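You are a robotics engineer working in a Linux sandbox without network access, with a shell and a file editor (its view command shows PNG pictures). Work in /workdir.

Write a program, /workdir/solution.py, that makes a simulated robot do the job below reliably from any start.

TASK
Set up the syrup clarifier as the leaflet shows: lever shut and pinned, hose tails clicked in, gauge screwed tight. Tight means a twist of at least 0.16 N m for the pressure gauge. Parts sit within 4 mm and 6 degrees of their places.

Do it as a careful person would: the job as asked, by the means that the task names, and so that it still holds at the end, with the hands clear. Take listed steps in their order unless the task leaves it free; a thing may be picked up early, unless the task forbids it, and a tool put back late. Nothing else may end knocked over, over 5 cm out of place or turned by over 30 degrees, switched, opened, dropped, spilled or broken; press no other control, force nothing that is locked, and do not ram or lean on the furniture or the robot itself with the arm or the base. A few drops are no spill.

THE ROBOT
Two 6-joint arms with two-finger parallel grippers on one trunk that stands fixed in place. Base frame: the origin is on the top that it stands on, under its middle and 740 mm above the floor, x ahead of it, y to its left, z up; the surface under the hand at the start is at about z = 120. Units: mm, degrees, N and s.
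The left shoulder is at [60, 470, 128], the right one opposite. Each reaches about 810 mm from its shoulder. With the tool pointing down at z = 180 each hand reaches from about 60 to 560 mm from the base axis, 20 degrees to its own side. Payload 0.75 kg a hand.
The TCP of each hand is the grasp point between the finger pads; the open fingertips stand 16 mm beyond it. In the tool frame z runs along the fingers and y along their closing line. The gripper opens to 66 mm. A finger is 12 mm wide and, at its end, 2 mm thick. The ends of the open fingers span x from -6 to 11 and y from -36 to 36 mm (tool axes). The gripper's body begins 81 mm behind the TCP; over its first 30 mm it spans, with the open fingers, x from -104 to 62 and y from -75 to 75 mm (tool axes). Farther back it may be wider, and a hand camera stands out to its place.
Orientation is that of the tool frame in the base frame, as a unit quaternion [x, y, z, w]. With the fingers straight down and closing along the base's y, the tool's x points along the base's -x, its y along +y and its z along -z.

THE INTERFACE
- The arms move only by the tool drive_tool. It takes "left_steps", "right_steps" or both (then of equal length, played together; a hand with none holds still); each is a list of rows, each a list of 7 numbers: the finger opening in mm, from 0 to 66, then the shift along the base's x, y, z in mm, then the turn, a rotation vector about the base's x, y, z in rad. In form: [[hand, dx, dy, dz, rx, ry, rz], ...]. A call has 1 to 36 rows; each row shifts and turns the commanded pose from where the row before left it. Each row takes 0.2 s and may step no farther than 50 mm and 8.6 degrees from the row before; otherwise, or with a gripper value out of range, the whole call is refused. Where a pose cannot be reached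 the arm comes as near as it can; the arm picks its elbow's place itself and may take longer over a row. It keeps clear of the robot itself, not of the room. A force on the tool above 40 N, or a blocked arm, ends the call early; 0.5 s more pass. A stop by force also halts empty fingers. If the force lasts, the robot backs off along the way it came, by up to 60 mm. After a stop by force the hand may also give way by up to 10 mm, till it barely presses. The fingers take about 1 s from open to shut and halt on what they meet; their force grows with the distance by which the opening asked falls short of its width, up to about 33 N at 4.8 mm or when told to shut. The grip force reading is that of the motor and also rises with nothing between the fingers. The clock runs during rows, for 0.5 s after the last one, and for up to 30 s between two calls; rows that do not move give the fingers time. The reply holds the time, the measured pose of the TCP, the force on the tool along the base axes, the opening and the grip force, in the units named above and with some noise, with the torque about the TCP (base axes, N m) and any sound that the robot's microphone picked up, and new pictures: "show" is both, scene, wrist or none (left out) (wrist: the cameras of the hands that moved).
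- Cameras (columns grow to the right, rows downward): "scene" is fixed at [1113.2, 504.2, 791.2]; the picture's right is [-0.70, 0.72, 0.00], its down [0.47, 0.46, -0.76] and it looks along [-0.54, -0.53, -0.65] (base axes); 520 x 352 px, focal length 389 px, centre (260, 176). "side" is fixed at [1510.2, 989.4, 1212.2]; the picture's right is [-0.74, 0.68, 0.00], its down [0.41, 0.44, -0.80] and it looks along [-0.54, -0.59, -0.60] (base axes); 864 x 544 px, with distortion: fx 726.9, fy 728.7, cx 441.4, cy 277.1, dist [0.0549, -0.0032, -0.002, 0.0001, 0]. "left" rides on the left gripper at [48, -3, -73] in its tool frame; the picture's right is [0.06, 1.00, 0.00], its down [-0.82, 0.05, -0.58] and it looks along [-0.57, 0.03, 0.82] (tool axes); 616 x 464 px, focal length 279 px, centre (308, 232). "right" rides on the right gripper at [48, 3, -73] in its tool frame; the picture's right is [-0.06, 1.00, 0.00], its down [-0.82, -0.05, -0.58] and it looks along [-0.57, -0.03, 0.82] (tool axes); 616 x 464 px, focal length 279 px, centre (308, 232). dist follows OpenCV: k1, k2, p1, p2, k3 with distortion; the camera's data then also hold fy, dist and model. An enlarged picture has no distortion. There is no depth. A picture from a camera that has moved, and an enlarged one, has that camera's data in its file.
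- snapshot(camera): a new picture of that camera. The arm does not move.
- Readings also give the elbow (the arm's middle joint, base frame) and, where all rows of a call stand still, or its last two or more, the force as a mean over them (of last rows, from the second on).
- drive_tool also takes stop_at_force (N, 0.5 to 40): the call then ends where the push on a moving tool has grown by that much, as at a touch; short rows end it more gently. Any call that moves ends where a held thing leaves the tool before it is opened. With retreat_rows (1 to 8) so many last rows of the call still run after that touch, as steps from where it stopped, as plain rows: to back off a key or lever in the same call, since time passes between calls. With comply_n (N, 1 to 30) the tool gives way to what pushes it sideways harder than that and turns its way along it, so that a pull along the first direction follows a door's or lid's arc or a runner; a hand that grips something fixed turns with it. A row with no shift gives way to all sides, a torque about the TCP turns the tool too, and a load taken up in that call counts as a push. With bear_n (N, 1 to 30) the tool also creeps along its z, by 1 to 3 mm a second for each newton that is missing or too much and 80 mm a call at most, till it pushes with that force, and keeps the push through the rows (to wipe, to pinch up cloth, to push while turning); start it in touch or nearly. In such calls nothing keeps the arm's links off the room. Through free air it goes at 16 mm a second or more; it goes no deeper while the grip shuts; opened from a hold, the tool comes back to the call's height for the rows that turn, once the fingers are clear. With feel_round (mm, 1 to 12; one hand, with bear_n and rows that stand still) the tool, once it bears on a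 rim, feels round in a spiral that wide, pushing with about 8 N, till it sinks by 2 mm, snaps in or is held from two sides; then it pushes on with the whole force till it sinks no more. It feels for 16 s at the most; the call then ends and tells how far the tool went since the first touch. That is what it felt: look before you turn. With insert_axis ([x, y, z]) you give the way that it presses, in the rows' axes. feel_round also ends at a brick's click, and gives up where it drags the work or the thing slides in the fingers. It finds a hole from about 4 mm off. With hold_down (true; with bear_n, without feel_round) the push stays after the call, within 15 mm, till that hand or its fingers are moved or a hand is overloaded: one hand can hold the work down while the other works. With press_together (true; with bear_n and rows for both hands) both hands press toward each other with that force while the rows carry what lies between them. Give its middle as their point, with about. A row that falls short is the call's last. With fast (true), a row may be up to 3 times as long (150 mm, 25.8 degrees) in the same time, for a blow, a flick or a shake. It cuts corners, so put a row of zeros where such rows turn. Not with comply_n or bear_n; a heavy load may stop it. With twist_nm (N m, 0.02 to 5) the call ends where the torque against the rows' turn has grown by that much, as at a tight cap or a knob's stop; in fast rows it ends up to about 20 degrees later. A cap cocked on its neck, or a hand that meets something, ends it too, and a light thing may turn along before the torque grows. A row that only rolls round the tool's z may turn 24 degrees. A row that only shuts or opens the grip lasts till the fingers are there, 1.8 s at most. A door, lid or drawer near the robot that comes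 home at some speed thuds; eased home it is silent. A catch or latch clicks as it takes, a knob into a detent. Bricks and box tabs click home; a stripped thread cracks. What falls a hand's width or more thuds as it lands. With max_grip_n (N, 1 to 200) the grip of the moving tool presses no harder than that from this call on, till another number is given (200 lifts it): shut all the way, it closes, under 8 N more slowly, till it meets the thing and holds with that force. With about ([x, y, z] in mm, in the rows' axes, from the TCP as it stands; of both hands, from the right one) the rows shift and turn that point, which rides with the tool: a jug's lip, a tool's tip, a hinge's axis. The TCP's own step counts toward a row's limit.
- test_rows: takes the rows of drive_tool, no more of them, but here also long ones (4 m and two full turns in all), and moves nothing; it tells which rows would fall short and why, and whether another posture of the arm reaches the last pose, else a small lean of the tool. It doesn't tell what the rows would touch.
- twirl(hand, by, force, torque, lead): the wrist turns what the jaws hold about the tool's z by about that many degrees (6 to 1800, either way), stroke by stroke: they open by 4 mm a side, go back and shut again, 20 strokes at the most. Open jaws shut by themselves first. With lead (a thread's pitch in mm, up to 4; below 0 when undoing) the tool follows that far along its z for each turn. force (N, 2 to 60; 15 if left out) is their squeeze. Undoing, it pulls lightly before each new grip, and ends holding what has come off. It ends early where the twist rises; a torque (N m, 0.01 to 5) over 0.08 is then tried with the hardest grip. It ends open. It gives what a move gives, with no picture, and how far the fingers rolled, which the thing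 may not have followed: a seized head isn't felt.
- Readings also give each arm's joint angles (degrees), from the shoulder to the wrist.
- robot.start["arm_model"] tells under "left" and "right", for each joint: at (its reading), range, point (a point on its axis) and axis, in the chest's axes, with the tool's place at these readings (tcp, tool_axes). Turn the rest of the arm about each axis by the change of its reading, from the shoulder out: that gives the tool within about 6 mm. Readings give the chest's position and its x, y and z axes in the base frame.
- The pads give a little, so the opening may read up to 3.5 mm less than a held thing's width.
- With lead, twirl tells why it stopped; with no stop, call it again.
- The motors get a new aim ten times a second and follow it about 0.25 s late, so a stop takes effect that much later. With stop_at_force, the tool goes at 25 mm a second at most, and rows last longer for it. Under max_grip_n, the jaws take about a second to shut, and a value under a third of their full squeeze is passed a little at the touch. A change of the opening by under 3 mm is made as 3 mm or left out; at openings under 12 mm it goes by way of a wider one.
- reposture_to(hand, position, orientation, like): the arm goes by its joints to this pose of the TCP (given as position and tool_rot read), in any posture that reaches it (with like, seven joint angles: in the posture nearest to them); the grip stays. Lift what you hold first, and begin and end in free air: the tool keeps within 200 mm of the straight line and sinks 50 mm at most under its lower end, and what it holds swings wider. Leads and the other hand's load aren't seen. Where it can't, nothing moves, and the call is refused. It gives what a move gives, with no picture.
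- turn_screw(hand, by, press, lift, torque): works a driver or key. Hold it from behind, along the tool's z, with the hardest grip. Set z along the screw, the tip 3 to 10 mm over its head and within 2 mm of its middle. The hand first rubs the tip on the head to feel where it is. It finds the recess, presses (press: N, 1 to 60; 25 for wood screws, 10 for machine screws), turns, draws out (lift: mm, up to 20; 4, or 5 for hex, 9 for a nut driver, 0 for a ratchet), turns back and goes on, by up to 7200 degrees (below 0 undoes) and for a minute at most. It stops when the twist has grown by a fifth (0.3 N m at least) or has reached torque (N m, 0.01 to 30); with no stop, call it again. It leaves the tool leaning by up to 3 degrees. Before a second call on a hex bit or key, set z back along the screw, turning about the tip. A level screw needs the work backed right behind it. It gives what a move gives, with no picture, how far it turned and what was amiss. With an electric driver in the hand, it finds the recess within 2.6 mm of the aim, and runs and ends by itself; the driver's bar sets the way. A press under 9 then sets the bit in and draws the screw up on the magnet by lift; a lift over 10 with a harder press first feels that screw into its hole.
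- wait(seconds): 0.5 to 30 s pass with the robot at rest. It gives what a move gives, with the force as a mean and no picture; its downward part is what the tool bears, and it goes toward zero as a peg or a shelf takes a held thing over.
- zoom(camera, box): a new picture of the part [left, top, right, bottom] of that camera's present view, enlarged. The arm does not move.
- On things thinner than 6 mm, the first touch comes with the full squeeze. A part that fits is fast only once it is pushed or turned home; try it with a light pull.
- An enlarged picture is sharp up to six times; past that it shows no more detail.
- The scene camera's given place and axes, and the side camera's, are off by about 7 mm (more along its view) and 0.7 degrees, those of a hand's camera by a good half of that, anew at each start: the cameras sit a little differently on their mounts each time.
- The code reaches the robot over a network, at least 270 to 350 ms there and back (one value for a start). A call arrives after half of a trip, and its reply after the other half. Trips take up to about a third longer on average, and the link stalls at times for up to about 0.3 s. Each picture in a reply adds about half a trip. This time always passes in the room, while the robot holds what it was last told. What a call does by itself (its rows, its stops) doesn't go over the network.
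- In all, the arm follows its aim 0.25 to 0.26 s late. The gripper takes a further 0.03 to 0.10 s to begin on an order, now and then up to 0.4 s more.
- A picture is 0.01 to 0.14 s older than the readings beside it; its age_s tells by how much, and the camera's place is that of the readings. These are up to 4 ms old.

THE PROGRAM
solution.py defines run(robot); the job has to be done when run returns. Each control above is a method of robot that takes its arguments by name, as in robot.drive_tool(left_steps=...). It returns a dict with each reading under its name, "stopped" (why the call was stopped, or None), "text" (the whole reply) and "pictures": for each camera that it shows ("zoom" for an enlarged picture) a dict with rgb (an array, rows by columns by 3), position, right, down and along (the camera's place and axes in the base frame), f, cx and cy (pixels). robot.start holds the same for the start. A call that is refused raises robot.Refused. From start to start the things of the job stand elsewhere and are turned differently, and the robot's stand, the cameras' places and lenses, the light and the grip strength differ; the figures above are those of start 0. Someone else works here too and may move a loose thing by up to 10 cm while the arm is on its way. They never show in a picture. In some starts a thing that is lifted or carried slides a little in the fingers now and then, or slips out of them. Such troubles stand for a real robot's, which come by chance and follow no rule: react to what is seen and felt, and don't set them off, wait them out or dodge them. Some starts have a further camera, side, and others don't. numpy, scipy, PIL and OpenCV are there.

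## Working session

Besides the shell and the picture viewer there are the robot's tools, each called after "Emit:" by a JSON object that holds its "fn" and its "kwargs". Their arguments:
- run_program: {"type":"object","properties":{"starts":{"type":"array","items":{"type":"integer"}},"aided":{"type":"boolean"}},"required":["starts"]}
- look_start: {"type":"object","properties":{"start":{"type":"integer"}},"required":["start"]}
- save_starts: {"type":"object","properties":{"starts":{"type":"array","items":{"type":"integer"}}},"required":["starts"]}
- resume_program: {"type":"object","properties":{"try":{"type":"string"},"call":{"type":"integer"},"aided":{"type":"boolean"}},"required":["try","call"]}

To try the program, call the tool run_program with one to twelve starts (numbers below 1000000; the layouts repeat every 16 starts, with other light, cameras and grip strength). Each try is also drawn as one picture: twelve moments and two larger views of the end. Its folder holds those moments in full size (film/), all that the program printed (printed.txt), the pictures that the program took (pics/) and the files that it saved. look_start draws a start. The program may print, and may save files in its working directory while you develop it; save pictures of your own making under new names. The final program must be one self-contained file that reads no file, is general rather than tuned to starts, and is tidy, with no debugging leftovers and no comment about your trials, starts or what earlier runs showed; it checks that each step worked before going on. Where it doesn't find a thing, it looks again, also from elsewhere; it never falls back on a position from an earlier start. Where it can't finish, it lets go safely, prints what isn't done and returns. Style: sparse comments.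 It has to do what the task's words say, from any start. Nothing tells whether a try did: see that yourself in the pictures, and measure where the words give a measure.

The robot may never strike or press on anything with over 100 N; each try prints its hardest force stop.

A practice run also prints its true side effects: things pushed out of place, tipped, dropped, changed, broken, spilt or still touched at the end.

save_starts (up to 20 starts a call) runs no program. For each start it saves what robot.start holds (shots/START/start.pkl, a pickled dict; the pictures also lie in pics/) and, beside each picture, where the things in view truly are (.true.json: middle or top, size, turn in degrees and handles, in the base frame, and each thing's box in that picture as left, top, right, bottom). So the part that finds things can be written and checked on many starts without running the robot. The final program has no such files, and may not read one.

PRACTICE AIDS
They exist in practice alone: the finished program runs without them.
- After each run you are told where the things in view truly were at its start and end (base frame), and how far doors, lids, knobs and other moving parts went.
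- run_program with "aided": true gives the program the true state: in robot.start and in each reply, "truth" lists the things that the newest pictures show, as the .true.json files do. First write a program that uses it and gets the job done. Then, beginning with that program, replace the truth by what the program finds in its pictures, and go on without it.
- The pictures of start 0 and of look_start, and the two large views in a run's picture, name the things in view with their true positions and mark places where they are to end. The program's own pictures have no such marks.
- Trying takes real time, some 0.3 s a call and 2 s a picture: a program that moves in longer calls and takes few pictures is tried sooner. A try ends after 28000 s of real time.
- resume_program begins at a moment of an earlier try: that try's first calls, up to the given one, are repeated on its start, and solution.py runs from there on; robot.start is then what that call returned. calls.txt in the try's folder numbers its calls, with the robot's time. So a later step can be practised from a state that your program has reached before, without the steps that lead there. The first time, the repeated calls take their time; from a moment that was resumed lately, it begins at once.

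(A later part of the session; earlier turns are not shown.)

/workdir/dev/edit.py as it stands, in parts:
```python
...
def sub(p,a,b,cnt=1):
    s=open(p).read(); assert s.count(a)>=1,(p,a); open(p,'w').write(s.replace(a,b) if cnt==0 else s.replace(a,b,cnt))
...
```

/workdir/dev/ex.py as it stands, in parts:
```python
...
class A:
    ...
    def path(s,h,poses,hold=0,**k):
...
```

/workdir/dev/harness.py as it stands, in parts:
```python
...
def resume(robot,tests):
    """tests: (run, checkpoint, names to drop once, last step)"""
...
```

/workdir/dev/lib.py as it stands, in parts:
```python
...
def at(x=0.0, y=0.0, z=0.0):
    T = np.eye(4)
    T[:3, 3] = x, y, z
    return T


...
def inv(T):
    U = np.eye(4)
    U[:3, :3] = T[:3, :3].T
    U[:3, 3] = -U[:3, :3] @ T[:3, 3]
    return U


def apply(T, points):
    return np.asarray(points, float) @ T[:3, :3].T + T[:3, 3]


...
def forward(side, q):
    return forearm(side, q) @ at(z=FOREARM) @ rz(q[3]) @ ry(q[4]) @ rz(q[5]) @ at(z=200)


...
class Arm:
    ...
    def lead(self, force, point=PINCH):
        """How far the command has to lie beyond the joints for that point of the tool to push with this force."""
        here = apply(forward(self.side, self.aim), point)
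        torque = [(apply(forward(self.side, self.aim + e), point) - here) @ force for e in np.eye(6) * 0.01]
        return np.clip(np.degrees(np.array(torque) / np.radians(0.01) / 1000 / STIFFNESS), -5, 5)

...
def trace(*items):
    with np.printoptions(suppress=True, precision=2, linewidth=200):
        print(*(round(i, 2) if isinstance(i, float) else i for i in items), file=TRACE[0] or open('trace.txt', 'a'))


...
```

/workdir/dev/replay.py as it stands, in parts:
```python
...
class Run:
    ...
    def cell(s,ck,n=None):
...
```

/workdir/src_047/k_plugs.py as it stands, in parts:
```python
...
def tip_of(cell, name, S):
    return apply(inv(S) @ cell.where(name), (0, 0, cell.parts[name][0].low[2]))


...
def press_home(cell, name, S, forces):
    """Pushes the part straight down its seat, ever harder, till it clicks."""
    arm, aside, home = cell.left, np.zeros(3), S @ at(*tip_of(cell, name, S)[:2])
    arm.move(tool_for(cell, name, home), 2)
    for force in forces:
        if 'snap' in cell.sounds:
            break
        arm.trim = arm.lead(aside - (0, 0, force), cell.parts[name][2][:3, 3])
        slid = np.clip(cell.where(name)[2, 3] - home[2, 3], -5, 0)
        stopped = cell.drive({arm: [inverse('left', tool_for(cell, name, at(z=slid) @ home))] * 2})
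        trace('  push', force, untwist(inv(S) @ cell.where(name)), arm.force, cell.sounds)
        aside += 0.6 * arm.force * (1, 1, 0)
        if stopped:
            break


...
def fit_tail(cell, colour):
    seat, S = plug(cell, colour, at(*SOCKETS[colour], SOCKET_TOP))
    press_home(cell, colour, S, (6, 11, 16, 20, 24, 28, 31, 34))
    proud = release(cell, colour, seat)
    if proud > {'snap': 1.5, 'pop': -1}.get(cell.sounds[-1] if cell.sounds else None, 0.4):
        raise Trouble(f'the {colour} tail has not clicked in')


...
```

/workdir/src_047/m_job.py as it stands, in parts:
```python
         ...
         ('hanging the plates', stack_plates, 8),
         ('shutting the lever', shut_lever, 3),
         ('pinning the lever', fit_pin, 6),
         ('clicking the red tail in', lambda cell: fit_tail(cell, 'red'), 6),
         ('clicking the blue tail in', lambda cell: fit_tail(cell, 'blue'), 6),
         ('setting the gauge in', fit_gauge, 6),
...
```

```bash
cd /workdir; sed -n '/DONE 7/,/DONE 8/p' runs/047_start84/trace.txt | grep -E "push (6|11) |  in |feel|tip" | cut -c1-150 | head -60; python3 - <<'E'
import glob,re,numpy as np
print()
for d in sorted(glob.glob('/workdir/runs/047_*')+glob.glob('/workdir/runs/036_*')):
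    L=open(d+'/trace.txt').read().split('\n'); out=[]; feel=None; first=None; last=None
    for l in L:
        f=lambda k:[np.array(x.split(),float) for x in re.findall(r'\[([-\d. e+]+)\]',l)][k]
        if l.strip().startswith('feel'): feel=f(1); first=None
        if l.strip().startswith('push'):
            if first is None: first=(f(0),f(1))
            last=l.split()[1]
        if l.startswith('seated red') or l.startswith('seated blue'):
            out.append('%s off%.1f pos%.1f F%.0f ->%s%s'%(l.split()[1][0],np.hypot(*feel),np.hypot(*first[0][:2]) if first else -1,np.hypot(*first[1][:2]) if first else -1,last,'' if 'snap' in l else 'X'))
    print(d[-11:],' | '.join(out))
E
```

```text
  tip [ 6.22  2.37 12.4 ] 0.75
  tip [4.04 2.42 7.61] 0.24
     feel 0 [ 2.2  -0.19  6.64] [-2.02 -1.21] 6.11 [-3.5  5.1 -1.3]
     feel 0 [ 1.17 -0.51  5.34] [-3.12 -1.11] 4.61 [-4.2  5.5 -1.5]
     feel 1 [ 0.21 -0.39  5.2 ] [-3.7  -0.86] 3.11 [-3.4  5.4 -1.6]
     feel 2 [-0.88 -0.98  6.16] [-3.81 -0.67] 1.61 [ 1.2 -0.5  2.3]
     feel 2 [ 0.62 -0.82  0.95] [-3.37 -0.18] 0.11 [ 2.4 -2.4  2.2]
     feel 3 [ 0.28 -0.35  1.01] [-3.68  0.23] -1.39 [-0.3 -2.   1.7]
     feel 4 [ 0.   -0.45  0.76] [-3.82  0.4 ] -2.89 [ 0.4 -0.4  1.8]
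     feel 4 [-0.34  0.95 -0.98] [-3.82  0.63] -4.39 [ 1.3 -0.6  1.8]
     feel 4 [ 0.14  0.57 -3.53] [-3.65  0.15] -5.89 [ 1.5 -1.4  2.9]
     feel 4 [ 0.21  0.24 -5.  ] [-3.72 -0.13] -8.39 [ 0.7 -0.4  2.5]
     feel 4 [ 0.28  0.07 -7.71] [-3.83 -0.25] -10.89 [ 0.8 -0.2  0.9]
  in [ 0.2   0.28 -7.27] 1.3
  push 6 [ 3.96 -0.07  0.81 -0.29 -0.13 -0.42] [  7.5 -10.8   4. ] []
  push 11 [ 3.95 -0.05  0.8  -0.25 -0.11 -0.33] [ 5.4 -8.3  7.9] []
  tip [ 2.13  0.71 11.24] 1.7
  tip [ 4.01 -0.71  6.82] 1.39
     feel 0 [ 1.96 -0.03  6.  ] [-2.    0.36] 5.32 [-2.9  6.3 -2.5]
     feel 0 [1.4  0.05 4.91] [-2.98  0.37] 3.82 [-3.   6.3 -1.8]
     feel 0 [1.21 0.15 3.65] [-3.68  0.34] 2.32 [-3.   6.1 -1.2]
     feel 1 [-0.28 -0.29  3.81] [-4.29  0.27] 0.82 [-4.8  5.9 -1.8]
     feel 1 [-0.93 -0.51  2.18] [-4.15  0.42] -0.68 [-0.1  0.2  1.9]
     feel 2 [-0.98 -0.49  1.84] [-3.68  0.67] -2.18 [-0.5 -0.4  0.5]
     feel 2 [ 0.58  0.36 -2.75] [-3.19  0.92] -3.68 [ 4.1 -5.7  2.4]
     feel 2 [-0.28  0.29 -5.47] [-3.48  0.74] -6.18 [ 1.2 -0.2  0.3]
  in [ 0.67 -0.06 -5.49] 1.16
  push 6 [ 3.81  0.25  1.13  0.22  0.18 -0.23] [  7.5 -11.    3. ] []
  push 11 [ 3.66  0.11  0.87  0.02  0.28 -0.47] [ 2.2 -3.5  4.7] []
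  tip [ 3.75 -0.74 15.18] 2.02
  tip [ 5.48 -0.5   6.8 ] 0.7
     feel 1 [ 1.98 -1.18  7.34] [-2.74  0.25] 5.3 [-1.6  3.7 -0.6]
     feel 1 [ 1.34 -1.08  5.1 ] [-3.73  0.84] 3.8 [-3.4  4.9 -1.3]
     feel 1 [ 0.7  -0.44  3.28] [-4.4   1.38] 2.3 [-2.9  4.9 -0.9]
     feel 2 [-1.34 -0.58  4.1 ] [-4.5  1.6] 0.8 [-0.2  0.3  0. ]
     feel 2 [-0.08  0.05  2.83] [-3.83  1.89] -0.7 [ 1.  -0.8  0.4]
     feel 2 [0.9  0.26 0.2 ] [-3.79  1.87] -2.2 [ 1.6 -1.5  1.7]
     feel 2 [ 0.57 -0.33 -1.07] [-4.24  1.74] -3.7 [0.6 1.  0.9]
     feel 3 [ 0.77 -0.39 -1.41] [-4.5  1.9] -5.2 [ 0.6 -0.5  2.8]
     feel 3 [ 0.44 -0.17 -2.88] [-4.5  2.1] -6.7 [1.5 0.  2.1]
     feel 3 [ 0.02  0.01 -5.69] [-4.5   2.18] -9.2 [ 1.2 -1.5  2.3]
  in [ 0.45 -0.22 -6.13] 0.55
  push 6 [ 5.03 -0.35  0.89 -0.09  0.24 -0.52] [  7.5 -12.7   5.9] []
  push 11 [ 5.08 -0.38  0.97 -0.02  0.33 -0.27] [ 1.7 -2.8  5.6] []
  tip [ 4.75 -0.65 13.92] 0.5
  tip [ 4.96 -1.2   7.89] 0.63
     feel 1 [ 2.68 -1.9   8.03] [-2.48  0.6 ] 6.39 [-3.9  5.5 -1. ]
     feel 1 [ 1.11 -1.51  6.62] [-3.82  1.55] 4.89 [-3.4  5.3 -1.2]
     feel 1 [0.29 0.16 6.01] [-4.37  2.3 ] 3.39 [-4.2  5.7 -2. ]
     feel 2 [-1.06  0.25  6.38] [-4.5   2.22] 1.89 [-0.1 -1.2  1.9]
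     feel 2 [-0.28  0.18  4.13] [-3.97  2.1 ] 0.39 [ 0.9 -1.9  0.6]
     feel 2 [0.58 0.08 1.51] [-3.83  2.  ] -1.11 [ 2.  -1.9  0.9]
     feel 2 [-0.1   0.73 -0.55] [-4.12  1.97] -2.61 [-1.4  1.1  0.7]
     feel 2 [ 0.03  0.84 -1.55] [-4.07  1.6 ] -4.11 [-0.1 -1.4  0.9]
     feel 2 [-0.05  0.59 -2.35] [-4.09  1.18] -5.61 [ 0.  -0.5  1.8]
     feel 2 [-0.02  0.2  -4.79] [-4.06  0.89] -8.11 [-0.1 -0.8  1.3]
     feel 2 [-0.    0.12 -7.22] [-4.05  0.78] -10.61 [ 1.  -0.8  2.1]
  in [ 0.31  0.02 -7.07] 0.51
  push 6 [ 4.6  -1.23  1.42 -0.47  0.27 -0.56] [  8.2 -12.7   5.9] []
  push 11 [ 4.7  -1.2   1.45 -0.37  0.31 -0.59] [ 4.2 -5.3  5.6] []

036_start60 r off1.3 pos1.0 F13 ->34X | r off3.0 pos0.4 F1 ->20 | b off1.3 pos0.9 F1 ->11
036_start61 r off0.8 pos0.4 F9 ->24 | b off1.7 pos0.4 F5 ->16
036_start62 r off1.6 pos0.5 F2 ->11 | b off2.0 pos0.3 F1 ->20
036_start63 r off1.4 pos1.4 F12 ->24 | b off2.4 pos0.7 F1 ->20
036_start64 r off1.7 pos1.3 F16 ->34X | r off1.3 pos1.6 F11 ->24 | b off1.1 pos0.9 F15 ->24
036_start65 r off2.6 pos1.0 F13 ->20 | b off2.0 pos0.3 F11 ->28
036_start66 r off1.5 pos2.5 F6 ->24 | b off2.1 pos0.8 F16 ->24
036_start67 r off1.4 pos1.5 F16 ->24 | b off1.7 pos1.7 F7 ->11
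036_start68 r off1.8 pos0.5 F7 ->20 | b off5.4 pos0.5 F10 ->16
036_start69 r off1.6 pos0.5 F4 ->11 | b off2.0 pos0.5 F5 ->34X | b off0.8 pos0.8 F3 ->20
036_start73 r off0.9 pos1.7 F3 ->16 | b off2.1 pos0.7 F14 ->20
036_start75 r off1.4 pos0.7 F5 ->16 | b off1.1 pos0.7 F16 ->24
047_start70 r off1.9 pos0.6 F0 ->16 | b off2.2 pos0.9 F8 ->24
047_start71 r off1.2 pos1.2 F13 ->20 | b off1.3 pos3.1 F12 ->20
047_start72 r off2.2 pos0.9 F2 ->16 | b off4.5 pos1.0 F6 ->20
047_start74 r off2.6 pos1.6 F17 ->28 | b off1.4 pos0.7 F9 ->11
047_start76 r off1.7 pos1.1 F6 ->11 | b off0.9 pos0.5 F11 ->24
047_start77 r off2.2 pos1.5 F2 ->11 | b off2.0 pos0.8 F9 ->11
047_start78 r off3.8 pos1.5 F15 ->28 | b off4.0 pos2.6 F12 ->24
047_start79 r off1.3 pos1.9 F13 ->20 | b off0.9 pos1.0 F9 ->20
047_start84 r off3.1 pos3.2 F13 ->34X | r off3.4 pos1.6 F15 ->16 | b off3.8 pos4.0 F13 ->34X | b off3.6 pos3.8 F13 ->34X | b off5.0 pos5.0 F15 ->34X | b off4.1 pos4.8 F15 ->34X | b off0.8 pos0.8 F3 ->11
047_start88 r off1.5 pos1.3 F8 ->20 | b off2.1 pos1.9 F14 ->31
047_start91 r off3.0 pos0.6 F7 ->20 | b off1.7 pos0.5 F1 ->16
047_start99 
```

```bash
cd /workdir; for s in 71 79 88 74; do echo == $s; sed -n '/DONE 6/,/DONE 8/p' runs/047_start$s/trace.txt | grep -E "push|  in |feel|seated" | grep -E -B2 "  in |push|seated" | cut -c1-130 | grep -v "^--"; done; grep -n "TAILS\b" src/b_things.py | head -3; grep -n "STIFFNESS\|^PINCH" src/*.py | head -3
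```

```text
== 71
     feel 3 [-0.9  -0.1  -2.47] [-1.64  0.17] -7.64 [-1.3  2.9  4.5]
     feel 3 [-0.19 -0.36 -6.23] [-1.19  0.22] -10.14 [ 1.2 -0.8  1.4]
  in [ 0.37 -0.02 -6.97] 1.89
  push 6 [ 1.15  0.24  0.44 -0.38 -0.11 -0.1 ] [ 9.5 -8.3  3.3] []
  push 11 [ 1.73  0.07  0.1  -0.58 -0.35 -0.04] [ 5.1 -6.   6.4] []
  push 16 [ 1.66 -0.17 -0.38 -0.97 -0.28  0.08] [ 4.1 -3.4  9.8] []
  push 20 [ 1.12 -0.03 -0.94 -1.02 -0.12  0.05] [ 7.9 -8.2 15.2] ['snap']
seated red [-0.11 -0.11 -0.07  0.22  0.48  0.09] ['snap']
     feel 2 [-0.36  0.31 -3.74] [-1.52  0.21] -6.19 [ 0.9 -1.5  1.6]
     feel 2 [ 0.44 -0.2  -7.94] [-1.34  0.06] -8.69 [ 0.7 -1.9  1.1]
  in [ 0.35  0.02 -8.21] 0.57
  push 6 [ 2.56 -1.82  1.34 -0.62 -0.17 -0.06] [  6.9 -10.3   5.4] []
  push 11 [ 2.48 -1.88  1.07 -0.71 -0.05  0.  ] [ 5.3 -5.8  8. ] []
  push 16 [ 2.59 -1.53  0.79 -0.7   0.1  -0.03] [ 0.9 -1.9 12.7] []
  push 20 [ 1.33 -1.18 -0.18 -0.36  0.38  0.1 ] [ 8.6 -9.5 14. ] ['snap']
seated blue [-0.01 -0.06 -0.15  0.06  0.21  0.27] ['snap']
== 79
     feel 2 [-0.59 -0.32 -2.66] [-1.45  0.51] -3.81 [ 1.5 -1.   5. ]
     feel 2 [ 0.03 -0.12 -5.94] [-1.16  0.67] -6.31 [ 1.2 -1.   2. ]
  in [ 0.29  0.38 -6.91] 1.34
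  push 6 [ 1.9   0.18  0.64 -0.03 -0.01 -0.03] [ 8.  -9.7  4.7] []
  push 11 [ 2.11  0.27  0.64 -0.03 -0.01 -0.03] [ 5.2 -5.   6.4] []
  push 16 [ 2.01  0.28  0.29  0.11  0.02 -0.24] [ 3.3 -4.7 11.3] []
  push 20 [ 0.87  0.31 -0.73 -0.28  0.01 -0.45] [ 5.  -6.  14.5] ['snap']
seated red [ 0.27 -0.28 -0.16 -0.16 -0.22 -0.9 ] ['snap']
     feel 0 [-0.57 -0.01 -3.38] [0.13 0.85] -5.8 [ 2.5 -3.6  0.4]
     feel 0 [ 0.02  0.3  -6.19] [0.41 0.85] -8.3 [ 5.1 -6.4  1.6]
  in [ 0.6   0.25 -6.18] 1.84
  push 6 [ 0.88 -0.37  1.23 -0.1   0.11 -0.03] [ 4.4 -7.8  3.7] []
  push 11 [ 0.96 -0.61  1.19 -0.02  0.27 -0.08] [ 2.6 -4.1  5.7] []
  push 16 [ 1.07 -0.68  1.25 -0.08  0.21  0.08] [ 1.1 -1.1 10.3] []
  push 20 [ 0.61 -0.46  0.11  0.13  0.26  0.03] [ 2.8 -4.4 13.7] ['snap']
seated blue [ 0.24 -0.08  0.06 -0.12 -0.43  0.51] ['snap']
== 88
     feel 1 [-0.3  -0.48 -2.45] [-1.13 -1.38] -0.66 [ 1.5 -2.7  0.2]
     feel 1 [ 0.15 -0.2  -5.35] [-0.98 -1.14] -3.16 [ 3.1 -4.5  1.9]
  in [ 0.37 -0.6  -4.62] 1.38
  push 6 [ 1.2   0.52  1.61 -0.01  0.17 -0.5 ] [ 3.8 -6.7  5.4] []
  push 11 [ 1.26  0.56  1.61  0.14  0.18 -0.41] [ 3.9 -4.3  8.6] []
  push 16 [ 1.3   0.45  0.88  0.1   0.22 -0.08] [ 5.8 -6.3 16.1] []
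  push 20 [ 0.42  0.78 -0.02 -0.51  0.39 -0.7 ] [ 5.  -4.7 14.3] ['snap']
seated red [ 0.32 -0.03  0.1   0.3  -1.2  -0.14] ['snap']
     feel 0 [-0.29  0.25 -5.03] [-1.64 -1.31] -3.78 [0.  0.7 1.7]
     feel 0 [ 0.64  0.42 -9.18] [-1.49 -1.43] -6.28 [-3.   2.5 -0.7]
  in [ 1.16  0.1  -9.82] 2.51
  push 6 [ 1.91  0.29  0.37 -0.29  0.2  -0.4 ] [  7.8 -11.2   3.2] []
  push 11 [ 1.91  0.17  0.1  -0.37  0.21 -0.17] [ 4.9 -6.6  6.6] []
  push 16 [ 1.52 -0.06 -0.14 -0.51  0.36  0.02] [ 0.4 -2.4  9.7] []
  push 20 [ 1.46  0.07 -0.21 -0.57  0.39 -0.13] [ 3.9 -3.9 14.3] []
  push 24 [ 1.56 -0.08 -0.57 -0.63  0.43 -0.28] [-1.2  0.8 18.3] []
  push 28 [ 1.42  0.06 -0.62 -0.54  0.48 -0.33] [ 3.5 -3.7 23.5] []
  push 31 [ 1.44  0.18 -1.99 -0.56  0.29 -0.24] [ 5.1 -6.8 21.1] ['snap']
seated blue [-0.04  0.01  0.08 -0.29  0.19 -0.94] ['snap']
== 74
     feel 1 [-0.25 -0.34 -4.89] [-1.19 -2.55] -8.25 [ 1.5 -3.7  2.1]
     feel 1 [-0.31 -0.1  -7.79] [-1.06 -2.38] -10.75 [ 2.3 -2.5  2.3]
  in [ 0.11  0.55 -8.2 ] 2.07
  push 6 [ 0.91  1.32  1.06 -0.14  0.32  0.24] [ 10.9 -12.9   3.4] []
  push 11 [ 1.08  1.28  0.75 -0.38  0.36 -0.13] [ 4.4 -6.   7.6] []
  push 16 [ 0.85  1.04  0.56 -0.25  0.43  0.22] [ 1.1 -0.2  9.8] []
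  push 20 [ 1.    1.02  0.36 -0.03  0.42  0.28] [ 2.  -1.2 13. ] []
  push 24 [ 1.05  0.81  0.07 -0.26  0.35  0.41] [ 3.8 -3.7 19. ] []
  push 28 [ 0.39  0.76 -0.95 -0.42  0.33  0.02] [ 4.  -5.  19.5] ['snap']
seated red [ 0.04 -0.42  0.5  -0.21  0.23 -0.34] ['snap']
     feel 1 [-0.36 -0.17 -3.88] [-0.79 -1.35] -5.12 [-0.2 -0.6  2.2]
     feel 1 [-0.18 -0.04 -6.88] [-0.61 -1.27] -7.62 [ 1.2 -0.8  1.7]
  in [-0.19  0.16 -8.24] 0.02
  push 6 [ 0.59  0.29 -0.1  -0.14 -0.06 -0.15] [ 6.  -6.4 10.4] []
  push 11 [ 0.48 -0.12 -1.37  0.06  0.35  0.3 ] [ 2.2 -1.9 14.4] ['snap']
seated blue [-0.    0.01  0.07 -0.35 -0.02 -0.53] ['snap']
50:TAILS = {colour: Shape([rod(0, 0, 3.8, -11.3, -10.4, top=4.8), rod(0, 0, 4.8, -10.4, 0), rod(0, 0, 9.5, 0, 14.1, colour), rod(0, 0, 5.5, 14.1, 21.7),
src/d_arms.py:5:STIFFNESS = np.array([80, 255, 227, 60, 60, 10.5])
src/d_arms.py:6:PINCH = np.array([3.5, 0, 10])
src/d_arms.py:153:        return np.clip(np.degrees(np.array(torque) / np.radians(0.01) / 1000 / STIFFNESS), -5, 5)
```

```bash
cd /workdir/dev; cat > e2.py <<'E'
from edit import *
p='/workdir/src/k_plugs.py'
sub(p,'''    arm, aside, home = cell.left, np.zeros(3), S @ at(*tip_of(cell, name, S)[:2])
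''','''    arm, aside, (shape, _, U) = cell.left, np.zeros(3), cell.parts[name]
    home = S @ at(*apply(inv(S) @ forward('left', arm.aim) @ U, (0, 0, shape.low[2]))[:2])
''')
sub(p,"arm.lead(aside - (0, 0, force), cell.parts[name][2][:3, 3])","arm.lead(aside - (0, 0, force), U[:3, 3])")
sub(p,"(6, 11, 16, 20, 24, 28, 31, 34)","(6, 11, 16, 20, 24, 28, 31, 34, 37, 39)")
p='/workdir/src/m_job.py'
sub(p,"fit_tail(cell, 'red'), 6)","fit_tail(cell, 'red'), 8)")
sub(p,"fit_tail(cell, 'blue'), 6)","fit_tail(cell, 'blue'), 8)")
sub(p,"shut_lever, 3)","shut_lever, 4)")
E
python3 e2.py; python3 build.py; cd ..; grep DONE runs/047_start84/trace.txt runs/047_start99/trace.txt; cat > solution.py <<'E'
import sys; sys.path.insert(0,'/workdir/dev')
from harness import *
def run(robot):
    resume(robot,[('047_start99',4,[],10),('047_start84',6,[],8)])
E
```

```text
runs/047_start84/trace.txt:DONE 0 finding the press, the rack and the tray 46 157.8
runs/047_start84/trace.txt:DONE 1 clearing the table 83 244.9
runs/047_start84/trace.txt:DONE 2 bringing the press within reach 101 288.3
runs/047_start84/trace.txt:DONE 3 sliding the drip pan in 155 400.1
runs/047_start84/trace.txt:DONE 4 hanging the plates 481 915.4
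runs/047_start84/trace.txt:DONE 5 shutting the lever 558 1068.1
runs/047_start84/trace.txt:DONE 6 pinning the lever 607 1154.7
runs/047_start84/trace.txt:DONE 7 clicking the red tail in 721 1384.5
runs/047_start84/trace.txt:DONE 8 clicking the blue tail in 965 1834.3
runs/047_start84/trace.txt:DONE 9 setting the gauge in 997 1905.8
runs/047_start84/trace.txt:DONE 10 screwing the gauge tight 1172 2205.2
runs/047_start99/trace.txt:DONE 0 finding the press, the rack and the tray 46 145.8
runs/047_start99/trace.txt:DONE 1 clearing the table 86 240.0
runs/047_start99/trace.txt:DONE 2 bringing the press within reach 158 430.5
runs/047_start99/trace.txt:DONE 3 sliding the drip pan in 203 531.6
runs/047_start99/trace.txt:DONE 4 hanging the plates 486 1015.7
```

Emit:
{"fn": "resume_program", "kwargs": {"try": "047_start84", "call": 607}}

```text
start 84: the program crashed; ended at 1158 s after 0 calls; force stops 0; side effects: none; picture: runs/048_start84/film.png
truly, at the start (base frame, mm): syrup clarifier middle [513.0, -52.0, 71.0], turned 94.0 degrees; filter pad middle [539.0, -233.0, 80.0], turned 96.0 degrees; hollow frame middle [556.0, -399.0, 80.0], turned 96.0 degrees; filter pad middle [542.0, -266.0, 80.0], turned 96.0 degrees; ribbed plate middle [559.0, -433.0, 80.0], turned 96.0 degrees; filter pad middle [546.0, -299.0, 80.0], turned 96.0 degrees; hollow frame middle [553.0, -366.0, 80.0], turned 96.0 degrees; filter pad middle [549.0, -333.0, 80.0], turned 96.0 degrees; end plate middle [563.0, -466.0, 80.0], turned 96.0 degrees; drip pan middle [506.0, 162.0, 31.0], turned -123.0 degrees; lock pin middle [637.0, 345.0, 21.0], turned -139.0 degrees; hose tail middle [595.0, 295.0, 53.0], turned 90.0 degrees; hose tail middle [545.0, 295.0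, 53.0], turned 90.0 degrees; pressure gauge middle [485.0, 295.0, 65.0], turned 90.0 degrees; lamp battery middle [320.0, -770.0, 141.0], turned 94.0 degrees; lamp battery middle [320.0, -850.0, 141.0], turned 97.0 degrees
truly, at the end (base frame, mm): syrup clarifier middle [466.0, -11.0, 71.0], turned 109.0 degrees; filter pad middle [445.0, 17.0, 91.0], turned 108.0 degrees; hollow frame middle [446.0, 6.0, 91.0], turned 109.0 degrees; filter pad middle [451.0, -3.0, 91.0], turned 109.0 degrees; ribbed plate middle [451.0, -10.0, 91.0], turned 109.0 degrees; filter pad middle [454.0, -17.0, 91.0], turned 109.0 degrees; hollow frame middle [459.0, -26.0, 91.0], turned 109.0 degrees; filter pad middle [461.0, -36.0, 91.0], turned 109.0 degrees; end plate middle [440.0, 25.0, 91.0], turned 108.0 degrees; drip pan middle [471.0, 4.0, 26.0], turned 107.0 degrees; lock pin middle [462.0, 72.0, 136.0], turned 165.0 degrees; hose tail middle [601.0, 448.0, 10.0], turned 11.0 degrees; hose tail middle [553.0, 291.0, 53.0], turned 100.0 degrees; pressure gauge middle [493.0, 294.0, 65.0], turned 88.0 degrees; cam lever middle [451.0, 64.0, 103.0], turned to 118.5 degrees (shut 0.0, open 120.0); clarifier leaflet middle [236.0, 54.0, 133.0], turned 81.0 degrees
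truly, parts that move: cam lever turns from 0 (shut) to 120 (open) degrees: 0 at the start, 0 to 120 on the way, 118.5 at the end
no checkpoint
```

Emit:
{"fn": "resume_program", "kwargs": {"try": "047_start99", "call": 486}}

```text
start 99: the program ran to its end; ended at 1848 s after 408 calls; force stops 0; side effects: none; picture: runs/049_start99/film.png
truly, at the start (base frame, mm): syrup clarifier middle [540.0, -102.0, 71.0], turned 85.0 degrees; filter pad middle [560.0, -277.0, 80.0], turned 90.0 degrees; hollow frame middle [560.0, -444.0, 80.0], turned 90.0 degrees; filter pad middle [560.0, -310.0, 80.0], turned 90.0 degrees; ribbed plate middle [560.0, -478.0, 80.0], turned 90.0 degrees; filter pad middle [560.0, -344.0, 80.0], turned 90.0 degrees; hollow frame middle [560.0, -411.0, 80.0], turned 90.0 degrees; filter pad middle [560.0, -377.0, 80.0], turned 90.0 degrees; end plate middle [560.0, -511.0, 80.0], turned 90.0 degrees; drip pan middle [650.0, 107.0, 31.0], turned 69.0 degrees; lock pin middle [525.0, 139.0, 19.0], turned 118.0 degrees; hose tail middle [582.0, 248.0, 53.0], turned 85.0 degrees; hose tail middle [532.0, 253.0, 53.0], turned 85.0 degrees; pressure gauge middle [473.0, 258.0, 65.0], turned 85.0 degrees; lamp battery middle [320.0, -820.0, 141.0], turned 94.0 degrees; clarifier leaflet middle [224.0, -75.0, 133.0], turned 72.0 degrees
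truly, at the end (base frame, mm): syrup clarifier middle [437.0, -40.0, 71.0], turned 71.0 degrees; filter pad middle [437.0, -5.0, 91.0], turned 70.0 degrees; hollow frame middle [434.0, -15.0, 91.0], turned 71.0 degrees; filter pad middle [429.0, -24.0, 91.0], turned 71.0 degrees; ribbed plate middle [426.0, -31.0, 91.0], turned 71.0 degrees; filter pad middle [425.0, -38.0, 91.0], turned 71.0 degrees; hollow frame middle [422.0, -47.0, 91.0], turned 71.0 degrees; filter pad middle [419.0, -57.0, 91.0], turned 71.0 degrees; end plate middle [438.0, 5.0, 91.0], turned 70.0 degrees; drip pan middle [450.0, -30.0, 26.0], turned 70.0 degrees; lock pin middle [485.0, 28.0, 136.0], turned -44.0 degrees; hose tail middle [460.0, -91.0, 154.0], turned 69.0 degrees; hose tail middle [365.0, -58.0, 154.0], turned 49.0 degrees; pressure gauge middle [395.0, -124.0, 163.0], turned 105.0 degrees; clarifier plate rack middle [558.0, -396.0, 48.0], turned 89.0 degrees; lamp battery middle [320.0, -820.0, 141.0], turned 94.0 degrees
truly, parts that move: cam lever turns from 0 (shut) to 120 (open) degrees: 0 at the start, 0 to 120 on the way, 118.6 at the end
```

```bash
cd /workdir; grep -E "TROUBLE|DONE|lever at|read lever|push|seated" runs/049_start99/trace.txt | cut -c1-150; cat runs/049_start99/printed.txt | tail -5; cat solution.py
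```

```text
read lever 0.79 0.74 29.9
lever at 29.9 [500.86 -39.65 118.85]
read lever 0.72 0.72 22.52
lever at 22.52 [498.86 -39.29 117.8 ]
read lever 0.67 0.79 -89.91
lever at -89.91 [500.29 -40.12 116.47]
DONE 5 shutting the lever 556 1161.2
  push 4 [-2.49 -1.17  0.16  0.45 -0.19 -0.23] [ 1.4 -2.1  7.4] []
  push 8 [-2.45 -1.08 -0.03  0.4  -0.23 -0.16] [ 1.6 -1.5 13.1] []
seated pin [ 0.44 -0.49  0.27  0.71  0.3   0.14] []
DONE 6 pinning the lever 601 1255.5
  push 6 [1.66 0.4  1.26 0.03 0.11 0.03] [ 8.3 -9.3  5.2] []
  push 11 [1.87 0.58 1.05 0.1  0.04 0.01] [ 4.2 -4.4  7.4] []
  push 16 [ 2.05  0.57  0.86  0.02 -0.02  0.06] [ 7.2 -6.9 12.5] []
  push 20 [ 0.7   0.45 -0.33 -0.54  0.1  -0.3 ] [  7.7 -10.6  16.1] ['snap']
seated red [ 0.04 -0.01  0.08 -0.49 -0.17  0.34] ['snap']
DONE 7 clicking the red tail in 638 1331.0
  push 6 [ 1.77  0.49  1.45 -0.51  0.25  0.15] [ 7.1 -9.2  3.5] []
  push 11 [ 1.81  0.44  1.24 -0.58  0.18  0.2 ] [ 3.9 -5.6  8.1] []
  push 16 [ 1.79  0.52  0.58 -0.87  0.26  0.17] [ 3.1 -3.9 13.1] []
  push 20 [ 1.26  0.28 -0.51 -0.76  0.37  0.2 ] [ 3.6 -5.4 15.6] ['snap']
seated blue [ 0.28 -0.11 -0.42 -0.8  -1.28 -0.24] ['snap']
DONE 8 clicking the blue tail in 678 1416.5
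  push 3 [-0.81 -0.16  3.33 -0.31  0.32 -0.05] [0.1 0.3 8.7] []
  push 6 [-0.91 -0.19  3.23 -0.26  0.43 -0.16] [ 1.2 -1.1 12. ] []
seated gauge [ 0.3  -0.09  3.4  -0.11 -0.8   0.19] []
DONE 9 setting the gauge in 728 1541.2
DONE 10 screwing the gauge tight 892 1844.8
import sys; sys.path.insert(0,'/workdir/dev')
from harness import *
def run(robot):
    resume(robot,[('047_start99',4,[],10),('047_start84',6,[],8)])
```

```bash
cd /workdir; rm -rf src_049; cp -r src src_049; python3 dev/final.py; python3 dev/lint.py solution.py; wc -l solution.py; grep -nE "trace|shot\(|CHECKPOINT|open\(|pickle|import " solution.py; python3 -c "import solution"; cp solution.py final_050.py
```

```text
2231 lines
unused local slide_pan G
longest line 154
2230 solution.py
2:import contextlib
3:import itertools
5:import cv2
6:import numpy as np
7:from scipy.optimize import least_squares
8:from scipy.spatial.transform import Rotation
```

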